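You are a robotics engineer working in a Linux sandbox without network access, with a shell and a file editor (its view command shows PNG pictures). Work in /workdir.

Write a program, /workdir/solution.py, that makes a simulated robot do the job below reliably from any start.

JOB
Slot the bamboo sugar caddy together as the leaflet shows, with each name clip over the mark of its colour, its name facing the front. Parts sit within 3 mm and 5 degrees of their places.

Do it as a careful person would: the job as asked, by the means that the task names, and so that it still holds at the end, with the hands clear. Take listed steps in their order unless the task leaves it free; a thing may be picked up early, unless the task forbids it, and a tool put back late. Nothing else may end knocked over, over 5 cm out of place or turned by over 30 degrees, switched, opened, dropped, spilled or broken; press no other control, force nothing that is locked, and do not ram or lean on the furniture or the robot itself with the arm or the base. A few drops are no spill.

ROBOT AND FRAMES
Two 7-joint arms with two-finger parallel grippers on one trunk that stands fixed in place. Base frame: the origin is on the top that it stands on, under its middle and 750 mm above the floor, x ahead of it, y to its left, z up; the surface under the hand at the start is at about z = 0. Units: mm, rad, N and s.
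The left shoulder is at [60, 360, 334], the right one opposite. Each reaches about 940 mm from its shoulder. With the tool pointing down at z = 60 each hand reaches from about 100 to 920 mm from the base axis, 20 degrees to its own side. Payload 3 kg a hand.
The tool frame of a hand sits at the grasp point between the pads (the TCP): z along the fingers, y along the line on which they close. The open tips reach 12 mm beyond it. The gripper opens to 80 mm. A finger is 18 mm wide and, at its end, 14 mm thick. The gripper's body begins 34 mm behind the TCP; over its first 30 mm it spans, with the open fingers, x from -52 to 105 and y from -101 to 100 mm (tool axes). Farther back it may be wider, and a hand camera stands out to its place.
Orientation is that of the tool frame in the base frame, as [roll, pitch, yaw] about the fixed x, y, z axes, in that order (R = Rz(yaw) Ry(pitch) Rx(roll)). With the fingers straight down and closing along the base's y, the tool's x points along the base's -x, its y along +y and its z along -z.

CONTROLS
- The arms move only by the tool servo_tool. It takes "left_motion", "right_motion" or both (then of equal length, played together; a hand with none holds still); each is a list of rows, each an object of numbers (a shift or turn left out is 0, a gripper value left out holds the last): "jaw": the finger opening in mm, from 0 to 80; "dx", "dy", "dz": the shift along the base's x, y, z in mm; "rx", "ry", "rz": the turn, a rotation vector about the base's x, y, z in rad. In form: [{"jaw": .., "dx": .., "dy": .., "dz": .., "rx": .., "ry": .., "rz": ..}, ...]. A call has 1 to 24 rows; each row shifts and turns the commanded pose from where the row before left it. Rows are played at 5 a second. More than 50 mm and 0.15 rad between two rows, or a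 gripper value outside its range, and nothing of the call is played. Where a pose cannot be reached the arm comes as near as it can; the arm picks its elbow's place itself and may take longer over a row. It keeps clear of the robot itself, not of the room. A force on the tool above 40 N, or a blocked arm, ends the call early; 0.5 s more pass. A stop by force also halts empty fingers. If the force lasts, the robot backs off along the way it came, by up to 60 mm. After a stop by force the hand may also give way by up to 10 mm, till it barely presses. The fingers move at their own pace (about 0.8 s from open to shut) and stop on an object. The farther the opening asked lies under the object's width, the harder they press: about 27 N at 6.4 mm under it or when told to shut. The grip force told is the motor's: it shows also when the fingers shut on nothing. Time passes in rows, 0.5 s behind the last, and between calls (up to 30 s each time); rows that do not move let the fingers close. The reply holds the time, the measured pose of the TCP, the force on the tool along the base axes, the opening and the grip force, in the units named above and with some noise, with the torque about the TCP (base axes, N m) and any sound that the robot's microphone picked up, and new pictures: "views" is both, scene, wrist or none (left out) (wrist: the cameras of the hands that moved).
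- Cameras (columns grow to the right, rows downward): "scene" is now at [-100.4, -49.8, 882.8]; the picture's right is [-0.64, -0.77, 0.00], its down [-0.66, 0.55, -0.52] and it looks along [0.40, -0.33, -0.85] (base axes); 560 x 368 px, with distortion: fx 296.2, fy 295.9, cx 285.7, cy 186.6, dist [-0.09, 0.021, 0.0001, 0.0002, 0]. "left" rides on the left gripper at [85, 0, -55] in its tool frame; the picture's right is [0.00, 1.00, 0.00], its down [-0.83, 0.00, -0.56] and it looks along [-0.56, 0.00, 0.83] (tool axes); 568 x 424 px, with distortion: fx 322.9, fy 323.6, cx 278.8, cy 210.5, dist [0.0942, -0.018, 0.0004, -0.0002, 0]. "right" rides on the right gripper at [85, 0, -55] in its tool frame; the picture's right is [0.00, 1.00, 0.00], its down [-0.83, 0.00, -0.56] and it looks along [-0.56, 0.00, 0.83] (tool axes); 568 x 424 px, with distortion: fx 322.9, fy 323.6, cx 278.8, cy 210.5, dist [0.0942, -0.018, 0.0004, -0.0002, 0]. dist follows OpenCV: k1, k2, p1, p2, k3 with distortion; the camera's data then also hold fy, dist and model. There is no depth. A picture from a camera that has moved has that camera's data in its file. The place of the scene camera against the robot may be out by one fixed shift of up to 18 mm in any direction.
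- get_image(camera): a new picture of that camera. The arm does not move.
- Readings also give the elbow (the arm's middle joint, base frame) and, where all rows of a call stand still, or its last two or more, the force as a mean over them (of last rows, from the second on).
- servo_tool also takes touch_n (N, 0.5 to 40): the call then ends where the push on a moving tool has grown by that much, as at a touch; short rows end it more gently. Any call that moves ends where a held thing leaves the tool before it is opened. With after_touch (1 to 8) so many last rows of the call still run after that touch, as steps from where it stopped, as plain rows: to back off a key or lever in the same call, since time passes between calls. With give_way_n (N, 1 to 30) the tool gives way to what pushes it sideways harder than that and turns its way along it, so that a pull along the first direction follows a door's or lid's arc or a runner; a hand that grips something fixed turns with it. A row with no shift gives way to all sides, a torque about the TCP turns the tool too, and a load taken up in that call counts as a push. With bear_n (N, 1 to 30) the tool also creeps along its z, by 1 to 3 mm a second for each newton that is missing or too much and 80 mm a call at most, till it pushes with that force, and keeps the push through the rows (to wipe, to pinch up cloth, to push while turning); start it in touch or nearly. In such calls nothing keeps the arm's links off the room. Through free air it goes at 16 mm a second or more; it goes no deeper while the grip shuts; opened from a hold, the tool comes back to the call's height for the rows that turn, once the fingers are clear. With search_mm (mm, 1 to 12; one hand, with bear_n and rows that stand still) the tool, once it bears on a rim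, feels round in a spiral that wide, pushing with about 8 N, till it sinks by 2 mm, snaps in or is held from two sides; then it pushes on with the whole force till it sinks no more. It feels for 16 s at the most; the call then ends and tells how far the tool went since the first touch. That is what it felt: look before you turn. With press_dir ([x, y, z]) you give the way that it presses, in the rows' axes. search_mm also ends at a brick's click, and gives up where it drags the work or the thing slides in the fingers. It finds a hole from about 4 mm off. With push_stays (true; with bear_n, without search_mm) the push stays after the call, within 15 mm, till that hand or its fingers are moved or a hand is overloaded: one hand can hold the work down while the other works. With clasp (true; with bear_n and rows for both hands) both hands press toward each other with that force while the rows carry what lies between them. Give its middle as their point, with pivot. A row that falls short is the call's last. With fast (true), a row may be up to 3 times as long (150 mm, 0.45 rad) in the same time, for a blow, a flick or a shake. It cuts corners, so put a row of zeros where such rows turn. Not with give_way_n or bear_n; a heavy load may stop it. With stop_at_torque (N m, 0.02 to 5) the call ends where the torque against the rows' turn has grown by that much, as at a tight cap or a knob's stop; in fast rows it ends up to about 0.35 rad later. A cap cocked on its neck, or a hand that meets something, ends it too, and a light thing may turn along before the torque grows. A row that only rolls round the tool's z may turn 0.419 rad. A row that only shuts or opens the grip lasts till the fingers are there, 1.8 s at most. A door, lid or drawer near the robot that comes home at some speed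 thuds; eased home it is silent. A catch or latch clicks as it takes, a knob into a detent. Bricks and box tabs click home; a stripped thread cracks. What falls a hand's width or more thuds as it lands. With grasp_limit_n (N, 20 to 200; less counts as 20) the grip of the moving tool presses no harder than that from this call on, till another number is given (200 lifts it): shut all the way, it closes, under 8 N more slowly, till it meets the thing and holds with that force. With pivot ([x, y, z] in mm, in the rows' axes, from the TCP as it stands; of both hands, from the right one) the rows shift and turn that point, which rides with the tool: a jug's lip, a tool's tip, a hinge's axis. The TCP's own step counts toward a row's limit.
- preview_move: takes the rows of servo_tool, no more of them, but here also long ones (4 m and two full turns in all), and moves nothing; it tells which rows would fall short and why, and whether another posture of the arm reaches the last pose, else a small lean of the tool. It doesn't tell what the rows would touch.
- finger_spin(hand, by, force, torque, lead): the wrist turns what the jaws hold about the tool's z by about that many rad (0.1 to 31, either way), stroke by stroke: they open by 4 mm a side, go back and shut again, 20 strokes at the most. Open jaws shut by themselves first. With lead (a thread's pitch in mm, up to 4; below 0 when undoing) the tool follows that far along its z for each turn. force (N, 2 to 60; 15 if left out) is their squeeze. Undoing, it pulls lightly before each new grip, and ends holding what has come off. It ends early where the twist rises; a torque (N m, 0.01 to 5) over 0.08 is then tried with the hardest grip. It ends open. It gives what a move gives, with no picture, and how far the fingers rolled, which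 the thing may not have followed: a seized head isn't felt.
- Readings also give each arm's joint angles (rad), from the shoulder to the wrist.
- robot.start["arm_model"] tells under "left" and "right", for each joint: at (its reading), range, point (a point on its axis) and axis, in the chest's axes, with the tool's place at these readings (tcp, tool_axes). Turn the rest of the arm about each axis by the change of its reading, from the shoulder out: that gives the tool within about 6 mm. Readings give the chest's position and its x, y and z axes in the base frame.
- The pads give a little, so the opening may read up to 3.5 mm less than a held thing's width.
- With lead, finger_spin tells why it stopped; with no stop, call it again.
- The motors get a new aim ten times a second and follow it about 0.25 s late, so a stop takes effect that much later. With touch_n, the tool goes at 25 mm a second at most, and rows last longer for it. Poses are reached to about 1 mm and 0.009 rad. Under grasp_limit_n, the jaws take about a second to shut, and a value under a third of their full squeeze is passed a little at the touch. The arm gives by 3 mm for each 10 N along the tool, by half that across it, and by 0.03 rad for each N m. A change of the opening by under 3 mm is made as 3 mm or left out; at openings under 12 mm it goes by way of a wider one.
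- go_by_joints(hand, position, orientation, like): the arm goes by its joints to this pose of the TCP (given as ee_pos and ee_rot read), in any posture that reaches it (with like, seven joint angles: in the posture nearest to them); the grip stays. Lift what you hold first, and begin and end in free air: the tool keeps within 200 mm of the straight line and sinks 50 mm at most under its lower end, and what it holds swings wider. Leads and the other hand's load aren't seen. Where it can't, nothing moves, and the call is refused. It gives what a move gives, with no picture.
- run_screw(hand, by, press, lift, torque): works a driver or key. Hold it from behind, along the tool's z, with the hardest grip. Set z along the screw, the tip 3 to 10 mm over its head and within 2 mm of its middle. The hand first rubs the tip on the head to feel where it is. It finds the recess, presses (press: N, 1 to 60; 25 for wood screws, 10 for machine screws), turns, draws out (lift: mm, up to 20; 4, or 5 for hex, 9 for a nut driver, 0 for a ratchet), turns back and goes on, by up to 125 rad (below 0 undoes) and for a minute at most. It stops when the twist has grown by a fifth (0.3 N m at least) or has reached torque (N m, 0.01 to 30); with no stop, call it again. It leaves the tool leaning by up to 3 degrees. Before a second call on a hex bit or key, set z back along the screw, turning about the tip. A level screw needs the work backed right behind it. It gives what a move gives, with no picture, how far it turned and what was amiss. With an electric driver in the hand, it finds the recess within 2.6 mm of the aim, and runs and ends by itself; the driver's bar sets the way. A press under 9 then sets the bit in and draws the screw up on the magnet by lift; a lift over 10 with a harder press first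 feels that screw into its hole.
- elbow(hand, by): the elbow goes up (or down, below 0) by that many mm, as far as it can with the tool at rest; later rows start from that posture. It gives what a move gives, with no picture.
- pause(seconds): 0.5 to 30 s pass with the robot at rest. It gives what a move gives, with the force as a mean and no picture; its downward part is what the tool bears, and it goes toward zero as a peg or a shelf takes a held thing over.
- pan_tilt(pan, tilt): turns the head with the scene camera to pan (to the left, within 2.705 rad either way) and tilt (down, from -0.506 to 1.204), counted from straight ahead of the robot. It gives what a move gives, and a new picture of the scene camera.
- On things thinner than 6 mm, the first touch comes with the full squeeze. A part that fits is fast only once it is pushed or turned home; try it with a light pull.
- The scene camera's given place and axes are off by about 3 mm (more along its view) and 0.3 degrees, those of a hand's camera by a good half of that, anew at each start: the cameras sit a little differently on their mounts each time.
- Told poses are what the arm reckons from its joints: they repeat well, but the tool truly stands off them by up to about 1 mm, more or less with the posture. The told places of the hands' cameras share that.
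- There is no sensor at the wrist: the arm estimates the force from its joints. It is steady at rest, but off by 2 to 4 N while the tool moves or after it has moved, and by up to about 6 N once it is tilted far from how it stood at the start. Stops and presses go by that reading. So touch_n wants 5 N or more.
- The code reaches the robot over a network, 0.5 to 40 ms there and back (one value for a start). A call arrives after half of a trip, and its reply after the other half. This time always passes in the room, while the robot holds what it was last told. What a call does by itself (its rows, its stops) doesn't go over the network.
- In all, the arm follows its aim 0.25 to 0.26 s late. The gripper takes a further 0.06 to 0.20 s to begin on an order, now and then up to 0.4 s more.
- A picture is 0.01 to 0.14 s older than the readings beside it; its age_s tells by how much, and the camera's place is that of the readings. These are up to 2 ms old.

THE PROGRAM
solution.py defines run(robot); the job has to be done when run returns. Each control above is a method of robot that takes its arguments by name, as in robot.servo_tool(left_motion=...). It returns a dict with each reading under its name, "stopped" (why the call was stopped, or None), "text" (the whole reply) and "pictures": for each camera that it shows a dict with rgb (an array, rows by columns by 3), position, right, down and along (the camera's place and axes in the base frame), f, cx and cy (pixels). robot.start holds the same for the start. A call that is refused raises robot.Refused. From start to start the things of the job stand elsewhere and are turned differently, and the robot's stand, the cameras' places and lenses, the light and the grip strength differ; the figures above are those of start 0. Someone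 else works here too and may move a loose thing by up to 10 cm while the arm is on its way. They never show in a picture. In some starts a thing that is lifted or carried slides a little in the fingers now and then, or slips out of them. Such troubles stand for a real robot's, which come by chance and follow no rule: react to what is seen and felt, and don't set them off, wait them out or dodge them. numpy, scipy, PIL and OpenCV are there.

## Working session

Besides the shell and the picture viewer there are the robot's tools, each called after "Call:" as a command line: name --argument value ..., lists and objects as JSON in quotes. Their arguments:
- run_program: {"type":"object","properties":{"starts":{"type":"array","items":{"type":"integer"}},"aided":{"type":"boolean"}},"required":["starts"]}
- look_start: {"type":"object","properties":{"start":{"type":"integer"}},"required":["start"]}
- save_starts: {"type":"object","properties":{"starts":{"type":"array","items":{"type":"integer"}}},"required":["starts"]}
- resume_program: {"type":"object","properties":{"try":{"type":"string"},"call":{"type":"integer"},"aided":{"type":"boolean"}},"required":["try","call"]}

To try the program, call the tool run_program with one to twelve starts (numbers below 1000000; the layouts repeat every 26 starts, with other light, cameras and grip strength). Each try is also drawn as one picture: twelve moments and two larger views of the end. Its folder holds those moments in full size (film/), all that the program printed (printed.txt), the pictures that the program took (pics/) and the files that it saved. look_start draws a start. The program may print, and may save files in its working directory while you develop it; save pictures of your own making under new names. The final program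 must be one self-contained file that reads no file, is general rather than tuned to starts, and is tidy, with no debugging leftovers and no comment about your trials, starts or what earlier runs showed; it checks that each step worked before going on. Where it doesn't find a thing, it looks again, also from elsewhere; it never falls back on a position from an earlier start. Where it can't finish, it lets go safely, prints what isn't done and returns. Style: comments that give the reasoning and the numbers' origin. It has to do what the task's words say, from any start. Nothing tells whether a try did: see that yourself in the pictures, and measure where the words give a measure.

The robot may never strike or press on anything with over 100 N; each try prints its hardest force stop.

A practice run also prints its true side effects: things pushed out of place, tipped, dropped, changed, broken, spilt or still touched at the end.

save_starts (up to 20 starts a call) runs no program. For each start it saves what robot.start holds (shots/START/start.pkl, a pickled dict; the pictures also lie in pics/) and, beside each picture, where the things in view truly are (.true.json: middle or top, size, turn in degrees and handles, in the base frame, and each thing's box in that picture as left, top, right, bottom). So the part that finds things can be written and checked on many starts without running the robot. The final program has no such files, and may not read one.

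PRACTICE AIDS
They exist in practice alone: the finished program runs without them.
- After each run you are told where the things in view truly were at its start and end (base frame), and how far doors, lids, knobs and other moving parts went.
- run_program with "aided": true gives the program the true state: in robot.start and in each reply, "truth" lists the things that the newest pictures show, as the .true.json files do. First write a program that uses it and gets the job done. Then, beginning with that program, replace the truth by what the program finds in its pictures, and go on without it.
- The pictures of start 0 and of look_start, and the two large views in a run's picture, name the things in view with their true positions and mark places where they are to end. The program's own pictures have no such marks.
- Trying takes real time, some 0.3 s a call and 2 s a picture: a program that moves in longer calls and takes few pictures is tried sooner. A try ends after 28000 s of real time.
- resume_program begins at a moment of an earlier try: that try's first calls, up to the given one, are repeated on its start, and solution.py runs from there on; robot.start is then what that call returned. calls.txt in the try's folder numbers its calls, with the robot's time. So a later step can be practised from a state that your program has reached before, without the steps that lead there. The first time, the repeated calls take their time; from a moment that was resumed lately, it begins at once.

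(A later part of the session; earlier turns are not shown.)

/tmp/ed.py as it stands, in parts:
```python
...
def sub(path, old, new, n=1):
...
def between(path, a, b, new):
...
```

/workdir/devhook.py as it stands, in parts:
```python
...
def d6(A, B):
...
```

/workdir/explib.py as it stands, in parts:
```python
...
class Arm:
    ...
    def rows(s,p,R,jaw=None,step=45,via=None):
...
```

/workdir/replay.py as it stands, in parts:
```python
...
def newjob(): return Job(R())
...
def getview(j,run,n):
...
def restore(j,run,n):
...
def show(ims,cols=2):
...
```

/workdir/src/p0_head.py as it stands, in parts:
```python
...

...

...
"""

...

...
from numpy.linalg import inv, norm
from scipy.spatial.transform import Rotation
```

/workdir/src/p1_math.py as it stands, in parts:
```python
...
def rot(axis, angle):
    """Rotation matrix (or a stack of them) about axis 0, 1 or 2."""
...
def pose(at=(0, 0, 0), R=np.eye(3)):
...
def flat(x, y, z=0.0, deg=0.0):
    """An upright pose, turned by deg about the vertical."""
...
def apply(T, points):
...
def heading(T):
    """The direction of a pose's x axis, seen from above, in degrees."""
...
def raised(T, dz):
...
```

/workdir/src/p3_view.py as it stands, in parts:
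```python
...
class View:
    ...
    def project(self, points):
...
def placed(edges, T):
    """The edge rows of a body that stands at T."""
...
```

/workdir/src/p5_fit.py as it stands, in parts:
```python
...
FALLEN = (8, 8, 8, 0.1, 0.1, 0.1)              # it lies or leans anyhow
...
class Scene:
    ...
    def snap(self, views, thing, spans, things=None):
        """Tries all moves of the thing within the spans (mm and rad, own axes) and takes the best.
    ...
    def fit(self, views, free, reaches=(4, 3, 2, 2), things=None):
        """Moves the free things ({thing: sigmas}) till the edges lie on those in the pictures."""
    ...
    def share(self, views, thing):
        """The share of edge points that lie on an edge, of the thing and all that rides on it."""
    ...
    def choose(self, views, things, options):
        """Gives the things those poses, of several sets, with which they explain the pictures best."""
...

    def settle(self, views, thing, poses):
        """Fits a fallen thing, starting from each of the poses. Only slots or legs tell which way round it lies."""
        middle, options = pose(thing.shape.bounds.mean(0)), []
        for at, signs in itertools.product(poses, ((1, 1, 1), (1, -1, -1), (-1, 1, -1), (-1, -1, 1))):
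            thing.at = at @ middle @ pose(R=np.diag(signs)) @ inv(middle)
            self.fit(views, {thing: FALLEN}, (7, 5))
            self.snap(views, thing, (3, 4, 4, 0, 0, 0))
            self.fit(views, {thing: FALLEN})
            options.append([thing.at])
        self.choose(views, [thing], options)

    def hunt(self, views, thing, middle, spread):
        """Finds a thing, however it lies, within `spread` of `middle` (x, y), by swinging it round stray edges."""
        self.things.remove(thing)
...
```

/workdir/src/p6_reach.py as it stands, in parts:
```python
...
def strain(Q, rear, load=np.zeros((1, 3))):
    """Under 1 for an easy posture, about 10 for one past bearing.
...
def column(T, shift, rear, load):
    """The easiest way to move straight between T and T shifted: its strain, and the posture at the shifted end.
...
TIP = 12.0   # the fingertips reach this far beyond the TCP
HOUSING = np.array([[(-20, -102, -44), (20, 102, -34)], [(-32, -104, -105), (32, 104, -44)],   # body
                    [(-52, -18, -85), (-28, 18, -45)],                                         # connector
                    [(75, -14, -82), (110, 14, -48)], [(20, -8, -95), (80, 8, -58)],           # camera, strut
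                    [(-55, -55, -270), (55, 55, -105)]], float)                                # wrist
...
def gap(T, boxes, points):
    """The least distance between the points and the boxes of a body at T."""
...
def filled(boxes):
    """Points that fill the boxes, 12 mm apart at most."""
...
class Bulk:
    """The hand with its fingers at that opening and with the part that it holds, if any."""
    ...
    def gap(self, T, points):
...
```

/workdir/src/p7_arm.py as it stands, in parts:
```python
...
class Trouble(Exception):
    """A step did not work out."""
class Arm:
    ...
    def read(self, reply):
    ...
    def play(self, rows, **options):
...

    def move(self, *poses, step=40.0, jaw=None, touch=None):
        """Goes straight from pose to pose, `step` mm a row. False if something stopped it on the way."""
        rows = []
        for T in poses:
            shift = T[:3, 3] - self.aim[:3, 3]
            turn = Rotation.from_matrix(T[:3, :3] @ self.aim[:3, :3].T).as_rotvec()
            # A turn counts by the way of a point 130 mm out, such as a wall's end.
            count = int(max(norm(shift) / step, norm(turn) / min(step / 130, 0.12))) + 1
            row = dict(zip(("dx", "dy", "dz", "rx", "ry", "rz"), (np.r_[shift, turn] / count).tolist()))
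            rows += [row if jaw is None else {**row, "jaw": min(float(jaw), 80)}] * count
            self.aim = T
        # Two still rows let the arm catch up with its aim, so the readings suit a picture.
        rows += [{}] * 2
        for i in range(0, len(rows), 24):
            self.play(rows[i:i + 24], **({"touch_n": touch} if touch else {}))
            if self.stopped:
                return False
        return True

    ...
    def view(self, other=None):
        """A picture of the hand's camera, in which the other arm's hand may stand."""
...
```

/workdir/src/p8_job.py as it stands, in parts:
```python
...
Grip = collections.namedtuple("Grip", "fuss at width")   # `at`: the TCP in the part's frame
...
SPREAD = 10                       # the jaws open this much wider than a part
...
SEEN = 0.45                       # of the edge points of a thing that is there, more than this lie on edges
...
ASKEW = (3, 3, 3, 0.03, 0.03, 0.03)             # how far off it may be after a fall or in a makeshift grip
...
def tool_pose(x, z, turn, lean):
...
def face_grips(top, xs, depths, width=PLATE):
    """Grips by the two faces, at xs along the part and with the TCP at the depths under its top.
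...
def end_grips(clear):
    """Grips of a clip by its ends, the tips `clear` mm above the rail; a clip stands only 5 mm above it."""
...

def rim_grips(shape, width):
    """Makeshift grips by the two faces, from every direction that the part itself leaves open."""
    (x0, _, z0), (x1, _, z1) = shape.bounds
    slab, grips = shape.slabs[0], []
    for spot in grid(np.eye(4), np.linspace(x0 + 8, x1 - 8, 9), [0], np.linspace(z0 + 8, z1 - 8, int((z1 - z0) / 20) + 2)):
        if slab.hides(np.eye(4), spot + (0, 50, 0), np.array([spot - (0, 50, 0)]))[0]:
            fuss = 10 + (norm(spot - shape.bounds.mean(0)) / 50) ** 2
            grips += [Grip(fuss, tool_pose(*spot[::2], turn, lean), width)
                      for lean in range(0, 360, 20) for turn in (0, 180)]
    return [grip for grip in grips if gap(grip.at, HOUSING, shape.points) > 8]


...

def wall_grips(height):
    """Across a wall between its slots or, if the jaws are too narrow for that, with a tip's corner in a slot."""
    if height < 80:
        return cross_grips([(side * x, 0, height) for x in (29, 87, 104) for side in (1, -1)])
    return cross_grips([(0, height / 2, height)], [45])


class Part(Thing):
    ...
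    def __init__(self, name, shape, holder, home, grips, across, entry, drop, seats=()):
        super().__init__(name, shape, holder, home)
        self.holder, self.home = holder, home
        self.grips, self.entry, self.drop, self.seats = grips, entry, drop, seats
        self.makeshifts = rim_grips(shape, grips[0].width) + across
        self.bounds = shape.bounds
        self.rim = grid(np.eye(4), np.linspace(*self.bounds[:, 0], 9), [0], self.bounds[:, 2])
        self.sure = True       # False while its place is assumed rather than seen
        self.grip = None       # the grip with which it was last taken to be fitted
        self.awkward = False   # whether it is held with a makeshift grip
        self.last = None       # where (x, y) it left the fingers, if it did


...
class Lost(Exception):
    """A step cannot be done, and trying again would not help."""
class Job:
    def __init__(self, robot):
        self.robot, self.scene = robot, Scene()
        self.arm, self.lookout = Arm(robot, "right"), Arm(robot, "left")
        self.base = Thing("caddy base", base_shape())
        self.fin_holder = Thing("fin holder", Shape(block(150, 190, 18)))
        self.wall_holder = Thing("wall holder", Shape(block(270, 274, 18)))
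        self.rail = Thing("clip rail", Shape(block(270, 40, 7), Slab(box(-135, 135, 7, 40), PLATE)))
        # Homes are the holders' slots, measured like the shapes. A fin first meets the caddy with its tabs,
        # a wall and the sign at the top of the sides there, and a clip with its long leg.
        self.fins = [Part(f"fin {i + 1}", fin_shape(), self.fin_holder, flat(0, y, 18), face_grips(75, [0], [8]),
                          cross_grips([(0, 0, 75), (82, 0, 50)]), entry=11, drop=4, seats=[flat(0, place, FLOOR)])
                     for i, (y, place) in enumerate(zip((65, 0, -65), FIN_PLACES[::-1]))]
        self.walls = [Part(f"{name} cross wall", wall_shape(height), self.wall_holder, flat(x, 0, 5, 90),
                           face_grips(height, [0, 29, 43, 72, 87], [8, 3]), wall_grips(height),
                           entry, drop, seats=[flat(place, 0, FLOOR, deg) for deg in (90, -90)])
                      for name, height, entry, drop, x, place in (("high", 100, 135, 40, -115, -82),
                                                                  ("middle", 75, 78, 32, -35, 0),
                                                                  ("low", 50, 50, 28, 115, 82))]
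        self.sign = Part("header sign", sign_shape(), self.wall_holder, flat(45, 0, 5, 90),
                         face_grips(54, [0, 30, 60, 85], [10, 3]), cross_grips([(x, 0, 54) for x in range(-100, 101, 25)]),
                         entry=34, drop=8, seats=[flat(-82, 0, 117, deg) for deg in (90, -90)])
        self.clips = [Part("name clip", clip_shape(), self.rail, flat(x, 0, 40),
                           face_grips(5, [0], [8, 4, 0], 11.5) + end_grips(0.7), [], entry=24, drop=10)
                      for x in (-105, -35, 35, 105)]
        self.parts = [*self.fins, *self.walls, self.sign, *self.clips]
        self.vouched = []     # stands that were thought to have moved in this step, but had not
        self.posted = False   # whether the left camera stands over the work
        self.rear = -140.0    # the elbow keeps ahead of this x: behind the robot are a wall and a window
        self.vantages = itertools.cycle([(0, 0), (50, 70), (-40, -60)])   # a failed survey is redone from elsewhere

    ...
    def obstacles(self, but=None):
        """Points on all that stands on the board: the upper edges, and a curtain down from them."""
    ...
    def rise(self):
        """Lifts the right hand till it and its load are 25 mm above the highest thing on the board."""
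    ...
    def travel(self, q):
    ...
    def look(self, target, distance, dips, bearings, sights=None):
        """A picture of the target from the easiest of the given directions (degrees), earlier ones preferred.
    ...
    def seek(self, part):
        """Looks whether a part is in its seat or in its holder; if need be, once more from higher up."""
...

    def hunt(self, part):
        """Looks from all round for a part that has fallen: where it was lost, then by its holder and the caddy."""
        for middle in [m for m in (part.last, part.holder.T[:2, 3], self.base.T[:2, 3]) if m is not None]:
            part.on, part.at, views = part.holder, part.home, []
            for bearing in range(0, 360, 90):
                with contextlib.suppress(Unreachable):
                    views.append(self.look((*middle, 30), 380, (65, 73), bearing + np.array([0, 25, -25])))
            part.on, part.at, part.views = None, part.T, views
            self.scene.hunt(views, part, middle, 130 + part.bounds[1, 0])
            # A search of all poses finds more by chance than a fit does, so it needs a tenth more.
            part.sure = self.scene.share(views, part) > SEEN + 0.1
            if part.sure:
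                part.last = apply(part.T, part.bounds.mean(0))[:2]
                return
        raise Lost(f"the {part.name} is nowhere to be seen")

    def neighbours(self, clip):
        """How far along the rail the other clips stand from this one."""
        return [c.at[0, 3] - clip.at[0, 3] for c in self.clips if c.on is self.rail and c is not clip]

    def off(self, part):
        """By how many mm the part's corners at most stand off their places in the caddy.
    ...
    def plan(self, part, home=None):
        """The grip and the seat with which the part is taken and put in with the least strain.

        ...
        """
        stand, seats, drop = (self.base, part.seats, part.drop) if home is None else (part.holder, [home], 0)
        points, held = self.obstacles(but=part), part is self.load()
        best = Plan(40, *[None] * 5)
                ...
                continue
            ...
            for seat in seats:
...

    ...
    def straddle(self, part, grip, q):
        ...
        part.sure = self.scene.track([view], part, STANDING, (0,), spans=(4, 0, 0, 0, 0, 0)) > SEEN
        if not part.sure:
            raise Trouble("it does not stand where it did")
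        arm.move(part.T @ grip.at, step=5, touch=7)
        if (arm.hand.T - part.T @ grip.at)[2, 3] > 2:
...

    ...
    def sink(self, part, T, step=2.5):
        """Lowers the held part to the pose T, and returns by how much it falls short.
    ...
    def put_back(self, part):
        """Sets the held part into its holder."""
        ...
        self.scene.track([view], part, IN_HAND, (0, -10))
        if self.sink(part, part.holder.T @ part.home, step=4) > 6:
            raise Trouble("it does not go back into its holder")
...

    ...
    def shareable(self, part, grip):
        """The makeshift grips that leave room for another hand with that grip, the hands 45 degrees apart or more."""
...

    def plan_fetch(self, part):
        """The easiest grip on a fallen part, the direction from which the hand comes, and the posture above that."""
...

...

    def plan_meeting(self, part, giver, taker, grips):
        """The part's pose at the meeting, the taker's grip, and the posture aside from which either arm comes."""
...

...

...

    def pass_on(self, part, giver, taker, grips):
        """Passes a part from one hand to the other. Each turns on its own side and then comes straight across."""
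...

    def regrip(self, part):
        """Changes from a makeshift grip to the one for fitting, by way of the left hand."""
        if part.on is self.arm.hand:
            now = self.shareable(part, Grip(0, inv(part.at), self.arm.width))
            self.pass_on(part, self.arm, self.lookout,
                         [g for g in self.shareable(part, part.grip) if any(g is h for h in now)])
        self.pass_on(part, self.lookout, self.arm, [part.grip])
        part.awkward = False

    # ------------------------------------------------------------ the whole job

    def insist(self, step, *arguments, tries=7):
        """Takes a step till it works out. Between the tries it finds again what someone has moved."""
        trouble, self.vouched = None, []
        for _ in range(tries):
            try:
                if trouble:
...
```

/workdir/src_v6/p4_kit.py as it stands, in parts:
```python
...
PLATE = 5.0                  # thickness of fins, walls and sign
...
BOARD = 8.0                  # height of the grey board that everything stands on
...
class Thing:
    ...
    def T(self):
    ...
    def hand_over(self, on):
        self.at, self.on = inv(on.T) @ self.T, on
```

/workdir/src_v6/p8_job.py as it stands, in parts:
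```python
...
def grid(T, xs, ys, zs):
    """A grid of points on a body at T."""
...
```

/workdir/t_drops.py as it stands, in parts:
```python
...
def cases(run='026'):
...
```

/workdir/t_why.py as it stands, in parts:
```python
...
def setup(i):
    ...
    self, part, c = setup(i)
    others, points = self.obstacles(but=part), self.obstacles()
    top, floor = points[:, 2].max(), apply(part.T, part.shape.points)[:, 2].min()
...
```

```bash
cd /workdir; cat /tmp/ed.py; cp -r src src_wip1; cat > /tmp/e1.py <<'EOF'
exec(open('/tmp/ed.py').read())
import re
J='/workdir/src/p8_job.py'; A='/workdir/src/p7_arm.py'
for f in (J,):
    s=open(f).read(); s=re.sub(r'touch=', 'touch_n=', s); open(f,'w').write(s)
sub(A,'def move(self, *poses, step=40.0, jaw=None, touch=None):','def move(self, *poses, step=40.0, jaw=None, **options):')
sub(A,'self.play(rows[i:i + 24], **({"touch_n": touch} if touch else {}))','self.play(rows[i:i + 24], **options)')

sub(J,'''def wall_grips(height):''','''def slant_grips():
    """Makeshift grips of a clip by its ends, at 45 degrees: so the hand can lift it off its face and hang it up."""
    return [Grip(12, flat(0, 0, 0, side) @ flat(-2, 0, -1) @ tool_pose(0, 0, turn, lean) @ flat(0, 0, -TIP), 40.0)
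            for side in (90, -90) for turn, lean in ((0, -45), (180, 45))]


def wall_grips(height):''')
sub(J,'''        self.makeshifts = rim_grips(shape, grips[0].width) + across
''','''        self.makeshifts = across + (rim_grips(shape) if grips[0].width == PLATE else [])
''')
sub(J,'''def rim_grips(shape, width):
    """Makeshift grips by the two faces, from every direction that the part itself leaves open."""
    (x0, _, z0), (x1, _, z1) = shape.bounds
    slab, grips = shape.slabs[0], []
    for spot in grid(np.eye(4), np.linspace(x0 + 8, x1 - 8, 9), [0], np.linspace(z0 + 8, z1 - 8, int((z1 - z0) / 20) + 2)):
''','''def rim_grips(shape):
    """Makeshift grips of a plate by its faces, from every direction that the plate itself leaves open."""
    (x0, _, z0), (x1, _, z1) = shape.bounds + [[8], [-8]]
    slab, grips = shape.slabs[0], []
    for spot in grid(np.eye(4), np.linspace(x0, x1, 9), [0], np.linspace(z0, z1, int((z1 - z0) / 20) + 3)):
''')
sub(J,'''tool_pose(*spot[::2], turn, lean), width)
                      for lean in range(0, 360, 20)''','''tool_pose(*spot[::2], turn, lean), PLATE)
                      for lean in range(0, 360, 20)''')
sub(J,'''face_grips(5, [0], [8, 4, 0], 11.5) + end_grips(0.7), [], entry=24, drop=10)''','''face_grips(5, [0], [8, 4, 0], 11.5) + end_grips(0.7), slant_grips(), entry=24, drop=10)''')
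sub(J,'''        self.last = None       # where (x, y) it left the fingers, if it did
''','''        self.last = None       # where (x, y) it was missed, or last seen after a fall
        self.views = []        # the pictures in which it was seen there
''')
between(J,'''    def hunt(self, part):''','''    def neighbours(self, clip):''','''    def hunt(self, part):
        """Looks from all round for a part that has fallen: where it was last, then by its holder and the caddy."""
        finds = []
        for middle in [m for m in (part.last, part.holder.T[:2, 3], self.base.T[:2, 3]) if m is not None]:
            part.on, part.at, views = part.holder, part.home, []
            for bearing in range(0, 360, 90):
                with contextlib.suppress(Unreachable):
                    views.append(self.look((*middle, 30), 280 + part.bounds[1, 0], (65, 73),
                                           bearing + np.array([0, 25, -25])))
            part.hand_over(None)
            self.scene.hunt(views, part, middle, 130 + part.bounds[1, 0])
            finds.append((self.scene.share(views, part), part.at, views))
            # A search of all poses finds more by chance than a fit does: up to a tenth more.
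            if finds[-1][0] > SEEN + 0.2:
                break
        share, part.at, part.views = max(finds, key=lambda find: find[0])
        if share < SEEN + 0.1:
            raise Lost(f"the {part.name} is nowhere to be seen")
        part.sure, part.last = True, apply(part.T, part.bounds.mean(0))[:2]

''')
sub(J,'''        if not part.sure:
            self.seek(part)
''','''        if not part.sure:
            (self.seek if part.on else self.hunt)(part)
''')
between(J,'''    def plan_fetch(self, part):''','''    def plan_meeting(self''','''    def surroundings(self, part):
        """Points on the things near a fallen part, points that fill the holders, and a height that clears them all."""
        others = self.obstacles(but=part)
        solid = [apply(stand.T, filled(stand.shape.bounds[None])) for stand in (self.fin_holder, self.wall_holder)]
        near = [points[norm(points[:, :2] - part.last, axis=1) < 350] for points in (others, np.concatenate(solid))]
        return *near, self.obstacles()[:, 2].max() + 25

    def plan_fetch(self, part):
        """The easiest grip on a fallen part, the direction from which the hand comes, and the posture above that."""
        (others, solid, top), own = self.surroundings(part), apply(part.T, part.shape.points)
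        floor, go_betweens, best = own[:, 2].min(), self.shareable(part, part.grip), (40, None, None, None)
        for grip in sorted(part.grips + part.makeshifts, key=lambda g: g.fuss):
            tool, hand = part.T @ grip.at, Bulk(min(grip.width + SPREAD, 80))
            if grip.fuss >= best[0] or tool[2, 2] > -0.2 or gap(tool, HOUSING, own) < 6:
                continue
            # The fingers slide along the faces that they are to grip, as straight from above as these allow.
            way = np.array([0, 0, 1]) - tool[2, 1] * tool[:3, 1] - 0.2 * tool[:3, 2]
            way /= norm(way)
            above = pose(45 * way) @ tool
            body, tips = (apply(tool, points)[:, 2].min() for points in (filled(HOUSING), hand.points))
            if (body < BOARD + 4 or tips < floor - 1 or gap(tool, HOUSING, np.concatenate([others, solid])) < 4
                    or hand.gap(tool, others) < 0.5 or hand.gap(above, np.concatenate([others, own])) < 3):
                continue
            load = apply(inv(grip.at), part.rim)
            (down, q), (up, _) = (column(T, (0, 0, top - floor), self.rear, load) for T in (above, tool))
            cost = grip.fuss + max(down, up) + max(2.5 - hand.gap(tool, others), 0)
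            if cost < best[0] and (part in self.clips or any(grip is g for g in part.grips)
                                   or any(g is h for g in self.shareable(part, grip) for h in go_betweens)):
                best = (cost, grip, way, q)
        return best[1:]

    def drag(self, part):
        """Presses the shut fingers on a fallen part and drags it sideways, to where there is more room round it."""
        arm, hand, (others, _, top) = self.arm, Bulk(0), self.surroundings(part)
        edges = placed(part.shape.edges, part.T)
        beside = KDTree(others[others[:, 2] > edges[:, 0, 2].min() + 4])

        def merit(shift):
            # A finger needs 35 mm beside it. The nearer to its holder, the farther from the counter's edge.
            room = min(beside.query(edges[:, 0] + shift)[0].min(), 35)
            return room - 0.1 * norm(part.last + shift[:2] - part.holder.T[:2, 3])

        shift = max((far * flat(0, 0, 0, heading(part.T) + deg)[:3, 0]
                     for far in (20, 35) for deg in (90, -90, 50, -50, 130, -130)), key=merit)
        options = []
        for spot, turn in itertools.product(edges[edges[:, 2:, 2].max(1) > 0.7, 0][::4], range(0, 360, 30)):
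            tool = flat(*spot) @ tool_pose(0, TIP + 2, turn, 0)
            if min(gap(tool, HOUSING, edges[:, 0]), hand.gap(tool, others), hand.gap(pose(shift) @ tool, others)) > 4:
                cost, q = column(tool, (0, 0, top - spot[2]), self.rear, hand.load)
                options.append((cost + norm(spot[:2] - part.last) / 10, tool, q))
        cost, tool, q = min(options, key=lambda o: o[0], default=(math.inf, None, None))
        if cost > 40:
            raise Lost(f"the hand cannot get at the {part.name} where it has fallen")
        self.travel(q)
        part.sure = False
        if arm.move(raised(tool, 25), step=25, jaw=0) and not arm.move(raised(tool, -12), step=3, touch_n=5):
            arm.move(pose(shift) @ arm.aim, step=2.5, bear_n=6)
            arm.aim = arm.hand.T

    def fetch(self, part):
        """Picks up a part from where it has fallen."""
        arm, (grip, way, q) = self.arm, self.plan_fetch(part)
        if not grip:
            self.drag(part)
            raise Trouble("it lay where the fingers had no room")
        self.travel(q)
        part.sure = False
        if arm.move(pose(45 * way) @ part.T @ grip.at, step=25, jaw=grip.width + SPREAD):
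            self.scene.fit([*part.views, arm.view()], {part: ASKEW}, (7, 5, 3, 2))
            tool = part.T @ grip.at
            arm.move(pose(20 * way) @ tool, tool, step=5, touch_n=7)
            if (arm.hand.T - tool)[:3, 3] @ way < 2:
                if grip.width > 20:   # across the part, the tips go on down to what it lies on
                    arm.move(pose(-5 * way) @ tool, step=1.5, touch_n=5)
                arm.grip(0)
                if abs(arm.width - grip.width) < 2.5:
                    part.hand_over(arm.hand)
                    part.sure, part.awkward = True, all(grip is not g for g in part.grips)
                    arm.move(raised(arm.aim, 28), step=7)
                    return self.rise()
                arm.grip(grip.width + SPREAD)
            arm.move(pose(45 * way) @ tool, step=10)
        for grips in (part.grips, part.makeshifts):
            grips[:] = [g._replace(fuss=g.fuss + 5) if g is grip else g for g in grips]
        raise Trouble("the fingers get no hold of it")

''')
between(J,'''    def regrip(self, part):''','''    # ------------------------------------------------------------ the whole job''','''    def regrip(self, part):
        """Changes from a makeshift grip to one for fitting: a plate by way of the left hand, a clip of the sign."""
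        if part in self.clips:
            # The sign's top edge is as thick as the rail, and a slanting hand has room on either side of it.
            part.holder, perches = self.base, [flat(-82, y, 171, deg) for y in range(-90, 91, 45) for deg in (90, -90)]
            part.home = min(perches, key=lambda at: self.plan(part, at).cost)
            self.put_back(part)
        else:
            if part.on is self.arm.hand:
                now = self.shareable(part, Grip(0, inv(part.at), self.arm.width))
                self.pass_on(part, self.arm, self.lookout,
                             [g for g in self.shareable(part, part.grip) if any(g is h for h in now)])
            self.pass_on(part, self.lookout, self.arm, [part.grip])
        part.awkward = False

''')
sub('/workdir/src/p0_head.py','from scipy.spatial.transform import Rotation','from scipy.spatial import KDTree\nfrom scipy.spatial.transform import Rotation')
EOF
python3 /tmp/e1.py; python3 - <<'EOF'
exec(open('/workdir/replay.py').read())
for g in slant_grips(): print(g.at[:3,3], 'z', g.at[:3,2], 'x', g.at[:3,0], 'tip', apply(g.at, np.array([[9,0,12],[-9,0,12.]])).round(1).tolist())
EOF
```

```text
import re
def sub(path, old, new, n=1):
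    s = open(path).read(); assert s.count(old) == n, (s.count(old), old); open(path, 'w').write(s.replace(old, new))
def between(path, a, b, new):
    s = open(path).read(); i = s.index(a); k = s.index(b, i) if b else len(s); open(path, 'w').write(s[:i] + new + s[k:])
[ -0.   -10.49   7.49] z [ 0.    0.71 -0.71] x [-0.   -0.71 -0.71] tip [[-0.0, -8.4, -7.4], [0.0, 4.4, 5.4]]
[ -0.   -10.49   7.49] z [ 0.    0.71 -0.71] x [0.   0.71 0.71] tip [[0.0, 4.4, 5.4], [-0.0, -8.4, -7.4]]
[-0.   10.49  7.49] z [ 0.   -0.71 -0.71] x [-0.    0.71 -0.71] tip [[-0.0, 8.4, -7.4], [0.0, -4.4, 5.4]]
[ 0.   10.49  7.49] z [-0.   -0.71 -0.71] x [-0.   -0.71  0.71] tip [[-0.0, -4.4, 5.4], [0.0, 8.4, -7.4]]
```

```bash
cd /workdir; cat > /tmp/e2.py <<'EOF'
exec(open('/tmp/ed.py').read())
J='/workdir/src/p8_job.py'
sub('/workdir/src/p4_kit.py','self.at, self.on = inv(on.T) @ self.T, on','self.at, self.on = inv(on.T) @ self.T if on else self.T, on')
sub(J,'''        stand, seats, drop = (self.base, part.seats, part.drop) if home is None else (part.holder, [home], 0)
''','''        stand, seats, drop = self.base, part.seats, part.drop
        if home is not None:
            stand, seats, drop = part.holder, [home], 4 if part.awkward else 0
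''')
sub(J,'''        if self.sink(part, part.holder.T @ part.home, step=4) > 6:''','''        if self.sink(part, raised(part.holder.T @ part.home, plan.short), step=4) > 6:''')
between('/workdir/src/p5_fit.py','''    def settle(self''','''    def hunt(self''','''    def settle(self, views, thing, poses):
        """Fits a fallen thing, starting from each of the poses. Only slots or legs tell which way round it lies."""
        middle, options = pose(thing.shape.bounds.mean(0)), []
        rolls = (0, 2) if np.ptp(thing.shape.bounds[:, 1]) < 2 * PLATE else (0, 1, 2, 3)
        for at, roll, deg in itertools.product(poses, rolls, (0, 180)):
            thing.at = at @ middle @ pose(R=rot(0, roll * math.pi / 2)) @ flat(0, 0, 0, deg) @ inv(middle)
            self.fit(views, {thing: FALLEN}, (7, 5))
            self.snap(views, thing, (3, 4, 4, 0, 0, 0))
            self.fit(views, {thing: FALLEN})
            options.append([thing.at])
        self.choose(views, [thing], options)

''')
EOF
python3 /tmp/e2.py; timeout 570 python3 t_hunt2.py 18 19 20 21 26 27 28 29
```

```text
11s 18 name clip share 0.36 err [ 60.8 137.4  85.9] tilt 84/90 yaw -13/94.0 BAD
11s 19 name clip share 0.70 err [ 0.1 -0.9  0.1] tilt 92/90 yaw -72/109.0 OK
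9s 20 name clip share 0.60 err [-3.7 57.1  0.9] tilt 99/90 yaw 122/107.0 BAD
11s 21 name clip share 0.72 err [-0.2 -1.1  1.4] tilt 99/90 yaw 75/75.0 BAD
11s 26 name clip share 0.55 err [ 0.5 -0.3  8.3] tilt 174/180 yaw 89/88.0 BAD
9s 27 name clip share 0.78 err [-0.5  0.4 -0.4] tilt 89/90 yaw 98/98.0 OK
8s 28 name clip share 0.62 err [-18.5 -46.7   9.5] tilt 178/90 yaw 89/89.0 BAD
8s 29 name clip share 0.63 err [-0.5 -0.  -0.8] tilt 1/180 yaw 107/107.0 BAD
```

```bash
cd /workdir; cat > t_c.py <<'EOF'
from t_drops import *
cs=cases(); ims=[]
for i in (21,26,29,28):
    c=cs[i]; j=newjob(); restore(j,c['run'],c['ns'][0])
    for n in c['ns']:
        v=getview(j,c['run'],n); u=v.project(np.array(c['truth']['centre']))
        im=np.clip(v.rgb*220/np.percentile(v.rgb,98),0,255).astype(np.uint8)
        im=cv2.resize(cv2.getRectSubPix(im,(110,80),tuple(map(float,u))),None,fx=3,fy=3,interpolation=cv2.INTER_CUBIC); ims.append(im)
show(ims,4)
EOF
python3 t_c.py
```

```text
(no output)
```

View /workdir/pics/m.png

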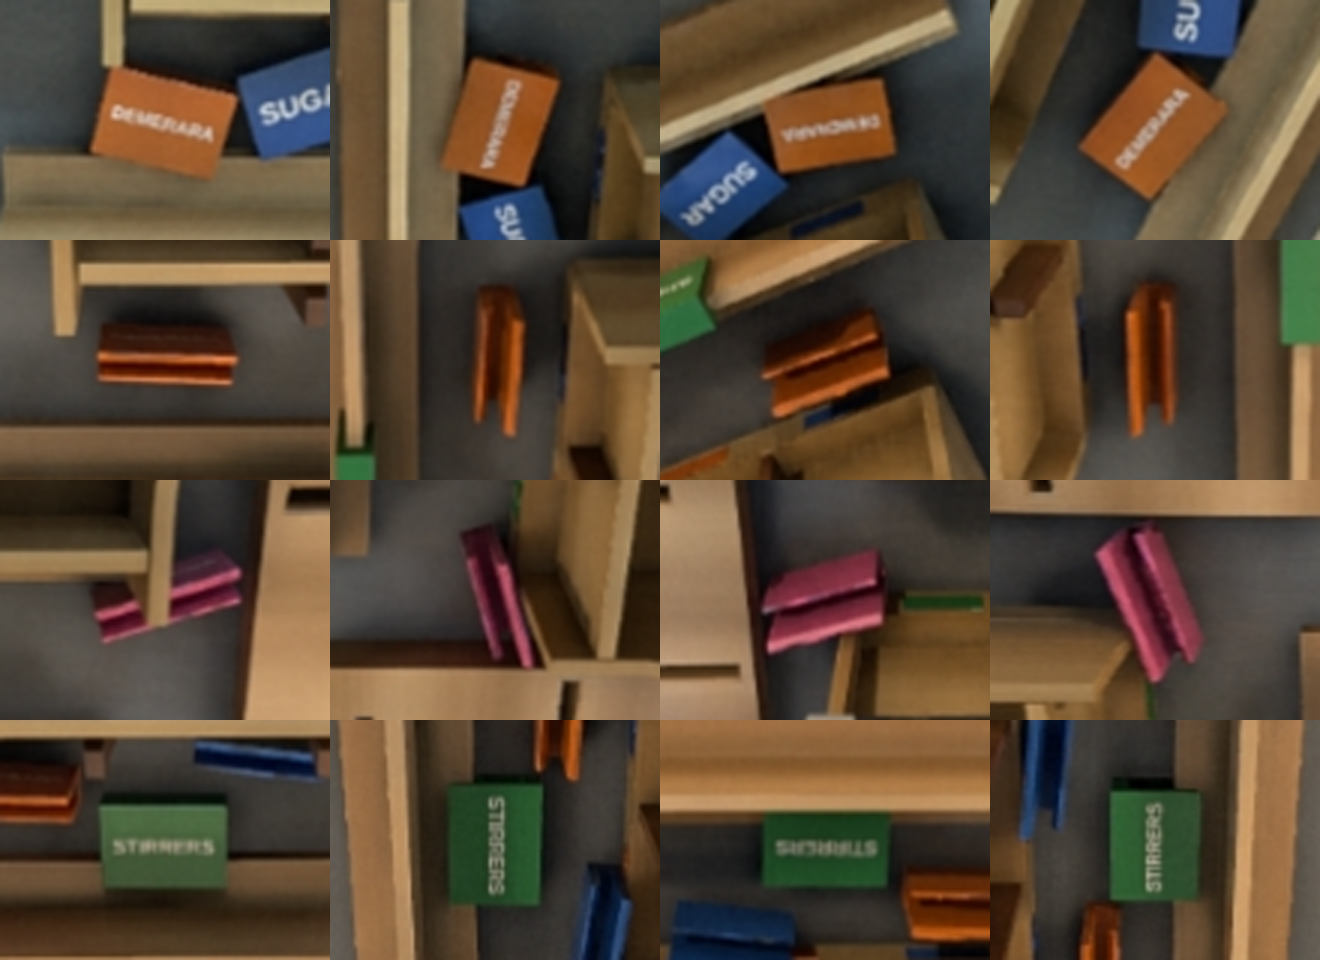

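```bash
cd /workdir; cat > /tmp/e3.py <<'EOF'
exec(open('/tmp/ed.py').read())
J='/workdir/src/p8_job.py'
between(J,'def slant_grips():','def wall_grips','''def slant_grips():
    """Makeshift grips by the ends of a clip that lies on a face, with which it can still be hung on an edge.

    One corner of the tips stays 1 mm short of the lower face, and the other reaches 5 mm down the legs.
    """
    return [Grip(12 + turn / 60, flat(0, 0, 0, side) @ tool_pose(4.75 - 9 * math.cos(a), 9 * math.sin(a) - 5, 0, -lean)
                 @ flat(0, 0, -TIP, turn), 40.0)
            for lean in (90, 70, 50) for a in [math.radians(lean)] for side in (90, -90) for turn in (180, 0)]


''')
sub(J,'4 if part.awkward else 0','8 if part.awkward else 0')
EOF
python3 /tmp/e3.py; python3 - <<'EOF'
exec(open('/workdir/replay.py').read())
for g in slant_grips()[::1]: print(round(g.fuss), g.at[:3,3], 'z', g.at[:3,2], 'x', g.at[:3,0], 'tip', apply(g.at, np.array([[9,0,12],[-9,0,12.]])).round(1).tolist())
EOF
```

```text
15 [-0.   -7.25  4.  ] z [ 0.  1. -0.] x [-0.  0.  1.] tip [[-0.0, 4.7, 13.0], [0.0, 4.7, -5.0]]
12 [-0.   -7.25  4.  ] z [ 0.  1. -0.] x [-0. -0. -1.] tip [[0.0, 4.7, -5.0], [0.0, 4.7, 13.0]]
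15 [-0.    7.25  4.  ] z [ 0. -1. -0.] x [ 0. -0.  1.] tip [[0.0, -4.7, 13.0], [-0.0, -4.7, -5.0]]
12 [-0.    7.25  4.  ] z [ 0. -1. -0.] x [-0.  0. -1.] tip [[0.0, -4.7, -5.0], [0.0, -4.7, 13.0]]
15 [-0.   -9.6   7.56] z [ 0.    0.94 -0.34] x [-0.    0.34  0.94] tip [[-0.0, 4.8, 11.9], [0.0, -1.4, -5.0]]
12 [-0.   -9.6   7.56] z [ 0.    0.94 -0.34] x [-0.   -0.34 -0.94] tip [[-0.0, -1.4, -5.0], [0.0, 4.8, 11.9]]
15 [-0.    9.6   7.56] z [ 0.   -0.94 -0.34] x [ 0.   -0.34  0.94] tip [[0.0, -4.8, 11.9], [-0.0, 1.4, -5.0]]
12 [-0.    9.6   7.56] z [ 0.   -0.94 -0.34] x [-0.    0.34 -0.94] tip [[-0.0, 1.4, -5.0], [0.0, -4.8, 11.9]]
15 [ -0.   -10.23   9.61] z [ 0.    0.77 -0.64] x [-0.    0.64  0.77] tip [[-0.0, 4.7, 8.8], [0.0, -6.8, -5.0]]
12 [ -0.   -10.23   9.61] z [ 0.    0.77 -0.64] x [-0.   -0.64 -0.77] tip [[-0.0, -6.8, -5.0], [0.0, 4.7, 8.8]]
15 [-0.   10.23  9.61] z [ 0.   -0.77 -0.64] x [ 0.   -0.64  0.77] tip [[0.0, -4.7, 8.8], [-0.0, 6.8, -5.0]]
12 [-0.   10.23  9.61] z [ 0.   -0.77 -0.64] x [-0.    0.64 -0.77] tip [[-0.0, 6.8, -5.0], [0.0, -4.7, 8.8]]
```

```bash
cd /workdir; python3 - <<'EOF'
exec(open('/tmp/ed.py').read())
sub('/workdir/src/p8_job.py','Grip(12 + turn / 60,','Grip(15 - turn / 60,')
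EOF
cat > t_fetch.py <<'EOF'
from t_why import *
class Stop(Exception): pass
for i in [int(a) for a in sys.argv[1:]] or sorted(known):
    j, part, c = setup(i)
    msg = f"{i} {c['name']} tilt {c['truth']['tilt']} z {c['truth']['foot_top_z']}:"
    try:
        t2=time.time(); grip, way, q = j.plan_fetch(part)
        if not grip:
            def trav(q):
                f = sys._getframe(1).f_locals; raise Stop(f"drag {f['shift'].round()} at {apply(inv(part.T), f['tool'][:3,3]).round()} cost {f['cost']:.1f} {time.time()-t2:.0f}s")
            j.travel = trav; j.drag(part)
        usual = any(grip is g for g in part.grips)
        msg += f" {'usual' if usual else 'odd'} w {grip.width} fuss {grip.fuss:.1f} at {grip.at[:3,3].round()} z {grip.at[:3,2].round(1)} strain {strain(q[None], j.rear)[0]:.1f} {time.time()-t2:.0f}s"
        part.on, part.at, j.arm.width = j.arm.hand, inv(grip.at), grip.width
        if usual: msg += f' plan {j.plan(part).cost:.1f}'
        elif part in j.clips:
            part.awkward = True; part.holder = j.base
            msg += ' perch ' + str([(round(p.cost), p.short) for y in range(-90, 91, 45) for deg in (90, -90) for p in [j.plan(part, flat(-82, y, 171, deg))]])
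        else:
            t2=time.time(); now = j.shareable(part, grip); gs = [g for g in j.shareable(part, part.grip) if any(g is h for h in now)]
            at, g2, qs = j.plan_meeting(part, j.arm, j.lookout, gs)
            msg += f"\n     {len(gs)} left at {g2.at[:3,3].round()} z {g2.at[:3,2].round(1)} strains {[round(float(strain(q[None], j.rear)[0]),1) for q in qs.values()]}"
            part.on, part.at, j.lookout.width = j.lookout.hand, inv(g2.at), g2.width
            at, g3, qs = j.plan_meeting(part, j.lookout, j.arm, [part.grip])
            msg += f" back strains {[round(float(strain(q[None], j.rear)[0]),1) for q in qs.values()]} {time.time()-t2:.0f}s"
    except (Lost, Stop) as e: msg += f' -> {e}'
    print(msg, flush=True)
EOF
(timeout 570 python3 t_fetch.py 1 9 10 11 13 16 17 19 21 27 > /tmp/a.txt 2>&1 &  timeout 570 python3 t_fetch.py 8 14 15 22 23 24 30 31 32 12 > /tmp/b.txt 2>&1; wait); cat /tmp/a.txt /tmp/b.txt
```

```text
1 middle cross wall tilt 90 z [26.0, 31.0]: -> drag [-25.  25.   0.] at [16. 16. 75.] cost 5.3 21s
9 low cross wall tilt 90 z [26.0, 31.0]: -> drag [27. 22.  0.] at [ -0. -16.  25.] cost 0.0 19s
10 fin 1 tilt 0 z [8.0, 119.0]: -> drag [-13. -15.   0.] at [-8.  3. 89.] cost 0.8 11s
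11 fin 2 tilt 90 z [24.0, 29.0]: -> drag [-12.  33.   0.] at [57. 16. -6.] cost 7.7 16s
13 high cross wall tilt 59 z [26.0, 82.0]: -> drag [-35.  -0.   0.] at [-58. -15.  57.] cost 9.0 20s
16 fin 1 tilt 39 z [22.0, 113.0]: -> the hand cannot get at the fin 1 where it has fallen
17 fin 3 tilt 22 z [26.0, 131.0]: -> drag [  2. -35.   0.] at [ 0. -3. 50.] cost 0.0 6s
19 name clip tilt 90 z [8.0, 20.0]: -> the hand cannot get at the name clip where it has fallen
21 name clip tilt 90 z [8.0, 20.0]: -> the hand cannot get at the name clip where it has fallen
27 name clip tilt 90 z [8.0, 20.0]: -> the hand cannot get at the name clip where it has fallen
8 middle cross wall tilt 0 z [13.0, 88.0]: usual w 5.0 fuss 0.0 at [ 0.  0. 67.] z [ 0.  0. -1.] strain 0.0 2s plan 8.8
14 middle cross wall tilt 0 z [26.0, 101.0]: usual w 5.0 fuss 0.0 at [ 0.  0. 67.] z [ 0.  0. -1.] strain 0.0 2s plan 15.5
15 low cross wall tilt 0 z [13.0, 63.0]: usual w 5.0 fuss 0.0 at [ 0.  0. 42.] z [ 0.  0. -1.] strain 0.0 2s plan 1.2
22 high cross wall tilt 96 z [88.0, 165.0]: -> drag [13. 32.  0.] at [111. -16.  52.] cost 13.3 26s
23 middle cross wall tilt 90 z [26.0, 85.0]: odd w 75 fuss 15.5 at [-88.  12.  38.] z [ 0.2 -1.  -0. ] strain 0.0 3s
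     6 left at [-30. -13.  38.] z [ 0.5  0.9 -0. ] strains [0.1, 0.3] back strains [0.5, 0.5] 8s
24 low cross wall tilt 90 z [26.0, 31.0]: -> drag [-28.  20.   0.] at [-3. 16.  9.] cost 1.6 18s
30 high cross wall tilt 0 z [26.0, 126.0]: usual w 5.0 fuss 1.4 at [ 0.  0. 92.] z [ 0.4 -0.  -0.9] strain 0.7 3s plan 15.0
31 low cross wall tilt 0 z [26.0, 76.0]: usual w 5.0 fuss 0.0 at [ 0.  0. 42.] z [ 0.  0. -1.] strain 0.0 2s plan 1.4
32 header sign tilt 90 z [26.0, 31.0]: -> drag [30. 19.  0.] at [  6. -16.   0.] cost 3.0 18s
12 fin 3 tilt 90 z [26.0, 31.0]: -> drag [-13. -15.   0.] at [-0. 16. 37.] cost 0.7 15s
```

```bash
cd /workdir; python3 - <<'EOF'
s=open('t_why.py').read()
i=s.index("    others, points = self.obstacles(but=part)")
s=s[:i]+'''    (others, solid, top), own = self.surroundings(part), apply(part.T, part.shape.points); floor = own[:,2].min()
    print(i, c['name'], c['truth'], 'floor', round(floor,1), 'holder-rel', d6(part.holder.T, part.T), 'base-rel', d6(self.base.T, part.T)[:3])
    rows=[]; gb=self.shareable(part, part.grip)
    for grip in part.grips + part.makeshifts:
        tool, hand = part.T @ grip.at, Bulk(min(grip.width + SPREAD, 80))
        if tool[2,2] > -0.2 or gap(grip.at, HOUSING, part.shape.points) < 6: continue
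        way = np.array([0, 0, 1]) - tool[2, 1] * tool[:3, 1] - 0.2 * tool[:3, 2]; way /= norm(way)
        above = pose(45 * way) @ tool
        m = (apply(tool, filled(HOUSING))[:, 2].min() - 12, apply(tool, hand.points)[:, 2].min() - floor + 1, gap(tool, HOUSING, np.concatenate([others, solid])) - 4, hand.gap(tool, others) - 0.5, hand.gap(above, np.concatenate([others, own])) - 3)
        rows.append((sum(np.minimum(m,0)), grip, m, tool, above))
    rows.sort(key=lambda r: -r[0])
    for s, grip, m, tool, above in rows[:5]:
        load = apply(inv(grip.at), part.rim)
        cols = [round(float(column(T, (0, 0, top - floor), self.rear, load)[0]),1) for T in (above, tool)]
        print('   w', grip.width, 'fuss', round(grip.fuss,1), grip.at[:3,3].round(), 'toolz', tool[:3,2].round(2), np.round(m,1), cols, len(gb), sum(any(g is h for h in gb) for g in self.shareable(part, grip)))
'''
open('t_why.py','w').write(s)
EOF
python3 t_why.py 12 10 22 19 21 27
```

```text
12 fin 3 {'centre': [383.0, -732.0, 29.0], 'tilt': 90, 'yaw': 178.0, 'foot_top_z': [26.0, 31.0]} floor 25.4 holder-rel [15.36 53.36 20.98 90.62  0.9   0.68] base-rel [  25.5  -216.45   20.74]
   w 75 fuss 12.0 [ 0. 12. 38.] toolz [-0.    0.01 -1.  ] [61.2  3.4 25.2 24.5 34.6] [0.0, 0.0] 0 0
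   w 75 fuss 12.0 [ 0. 12. 38.] toolz [-0.    0.01 -1.  ] [61.2  3.4 25.2 24.5 34.6] [2.0, 1.6] 0 0
   w 75 fuss 12.4 [ 1. 12. 38.] toolz [-0.18  0.02 -0.98] [57.3  2.  25.  22.9 37.7] [0.0, 0.0] 0 0
   w 75 fuss 12.4 [-1. 12. 38.] toolz [ 0.17  0.01 -0.99] [57.4  2.1 25.4 23.2 31.2] [2.3, 9.7] 0 0
   w 75 fuss 12.4 [-1. 12. 38.] toolz [ 0.17  0.01 -0.99] [56.8  2.1 25.4 23.2 31.2] [0.1, 0.1] 0 0
10 fin 1 {'centre': [400.0, -605.0, 64.0], 'tilt': 0, 'yaw': 179.0, 'foot_top_z': [8.0, 119.0]} floor 8.0 holder-rel [ 27.25 137.62  11.33   0.09   0.21   1.82] base-rel [  37.51 -132.42   11.14]
   w 5.0 fuss 13.1 [87.  0. 29.] toolz [-0.35  0.01 -0.94] [59.8 26.  15.8 13.8  7.4] [0.0, 0.0] 0 0
   w 5.0 fuss 13.1 [87.  0. 29.] toolz [-0.65  0.01 -0.76] [36.3 25.2  3.6  7.1  6.7] [0.0, 0.1] 0 0
   w 5.0 fuss 13.1 [87.  0. 29.] toolz [-0.65  0.01 -0.76] [1.1 6.2 3.6 7.1 6.7] [0.1, 0.1] 0 0
   w 5.0 fuss 13.1 [87.  0. 29.] toolz [-0.35  0.01 -0.94] [42.5 26.  15.8 13.8  7.4] [0.5, 0.2] 0 0
   w 5.0 fuss 13.0 [87.  0. 44.] toolz [-0.  0. -1.] [85.1 44.3 10.8 14.3 25. ] [0.0, 0.0] 0 0
22 high cross wall {'centre': [264.0, -441.0, 126.0], 'tilt': 96, 'yaw': -22.0, 'foot_top_z': [88.0, 165.0]} floor 87.9 holder-rel [-114.16 -302.29  123.49  -91.17   29.58   -3.35] base-rel [-85.28 -12.15 123.25]
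   w 50.0 fuss 21.0 [  2. -15.  75.] toolz [-0.83  0.26 -0.49] [100.3  25.3  10.6  13.4  29.5] [0.0, 0.0] 4 0
   w 50.0 fuss 21.0 [ -2. -15.  75.] toolz [ 0.43 -0.25 -0.87] [135.9  32.1  -4.   -0.5  19.9] [inf, inf] 4 0
   w 5.0 fuss 15.3 [-107.    0.    8.] toolz [ 0.95  0.15 -0.28] [ 58.5 -16.4 116.6  80.   21.4] [166.4, inf] 4 4
   w 5.0 fuss 15.3 [-107.    0.    8.] toolz [ 0.95  0.15 -0.28] [ 58.5 -16.4 110.2  80.   21.4] [139.0, inf] 4 4
   w 5.0 fuss 15.3 [-107.    0.    8.] toolz [ 0.94 -0.19 -0.28] [ 58.4 -16.5 104.6  77.7  21.8] [inf, inf] 4 0
19 name clip {'centre': [485.0, -547.0, 14.0], 'tilt': 90, 'yaw': 109.0, 'foot_top_z': [8.0, 20.0]} floor 7.6 holder-rel [ 35.4  -32.7    5.56 -91.08 -15.85  14.14] base-rel [132.47 -54.35   5.48]
   w 40.0 fuss 12.0 [-0. -7.  4.] toolz [-0.03 -0.02 -1.  ] [40.8  1.4 -4.  -0.5  2.9] [2.3, 1.9] 0 0
   w 40.0 fuss 15.0 [-0. -7.  4.] toolz [-0.03 -0.02 -1.  ] [40.8  1.4 -4.  -0.5  2.9] [0.0, 0.0] 0 0
   w 40.0 fuss 12.0 [ -0. -10.   8.] toolz [-0.35 -0.13 -0.93] [14.   1.3 -4.  -0.5  1.3] [1.4, 0.9] 0 0
   w 40.0 fuss 15.0 [ -0. -10.   8.] toolz [-0.35 -0.13 -0.93] [33.   1.3 -4.  -0.5  1.3] [0.0, 0.0] 0 0
   w 40.0 fuss 15.0 [ -0. -10.  10.] toolz [-0.63 -0.22 -0.74] [ 9.9  1.3 -4.  -0.5  1.1] [0.1, 0.1] 0 0
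21 name clip {'centre': [492.0, -593.0, 14.0], 'tilt': 90, 'yaw': 75.0, 'foot_top_z': [8.0, 20.0]} floor 7.5 holder-rel [  81.81  -41.05    6.4   -15.26 -129.21  110.7 ] base-rel [ 123.3  -101.27    5.68]
   w 40.0 fuss 15.0 [-0. -7.  4.] toolz [ 0.15 -0.03 -0.99] [38.6  0.6 -4.  -0.5  0.6] [0.4, 0.4] 0 0
   w 40.0 fuss 12.0 [-0. -7.  4.] toolz [ 0.15 -0.03 -0.99] [38.6  0.6 -4.  -0.5 -3. ] [0.0, 0.0] 0 0
   w 40.0 fuss 15.0 [ -0. -10.   8.] toolz [ 0.47 -0.12 -0.88] [24.7  0.6 -4.  -0.5 -3. ] [3.0, 37.4] 0 0
   w 40.0 fuss 15.0 [ -0. -10.  10.] toolz [ 0.73 -0.19 -0.66] [ 1.1  0.9 -4.  -0.5 -3. ] [4.5, 5.9] 0 0
   w 40.0 fuss 12.0 [ -0. -10.   8.] toolz [ 0.47 -0.12 -0.88] [-0.6  0.6 -4.  -0.5 -3. ] [17.9, 3.3] 0 0
27 name clip {'centre': [447.0, -509.0, 14.0], 'tilt': 90, 'yaw': 98.0, 'foot_top_z': [8.0, 20.0]} floor 7.6 holder-rel [-26.68  40.1    5.28 -89.13  -6.61   5.96] base-rel [125.25 -46.99   5.59]
   w 40.0 fuss 12.0 [-0. -7.  4.] toolz [-0.01  0.01 -1.  ] [41.9  1.9 -4.  -0.5  5.7] [0.0, 0.0] 0 0
   w 40.0 fuss 15.0 [-0. -7.  4.] toolz [-0.01  0.01 -1.  ] [41.9  1.9 -4.  -0.5  5.7] [2.9, 3.1] 0 0
   w 40.0 fuss 15.0 [ -0. -10.   8.] toolz [ 0.33  0.05 -0.94] [36.   2.  -4.  -0.5 -2.8] [9.3, 2.6] 0 0
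   w 40.0 fuss 12.0 [ -0. -10.   8.] toolz [ 0.33  0.05 -0.94] [20.1  2.  -4.  -0.5 -3. ] [9.5, 8.9] 0 0
   w 40.0 fuss 15.0 [ -0. -10.  10.] toolz [ 0.63  0.1  -0.77] [13.7  1.8 -4.  -0.5 -3. ] [3.1, 3.4] 0 0
```

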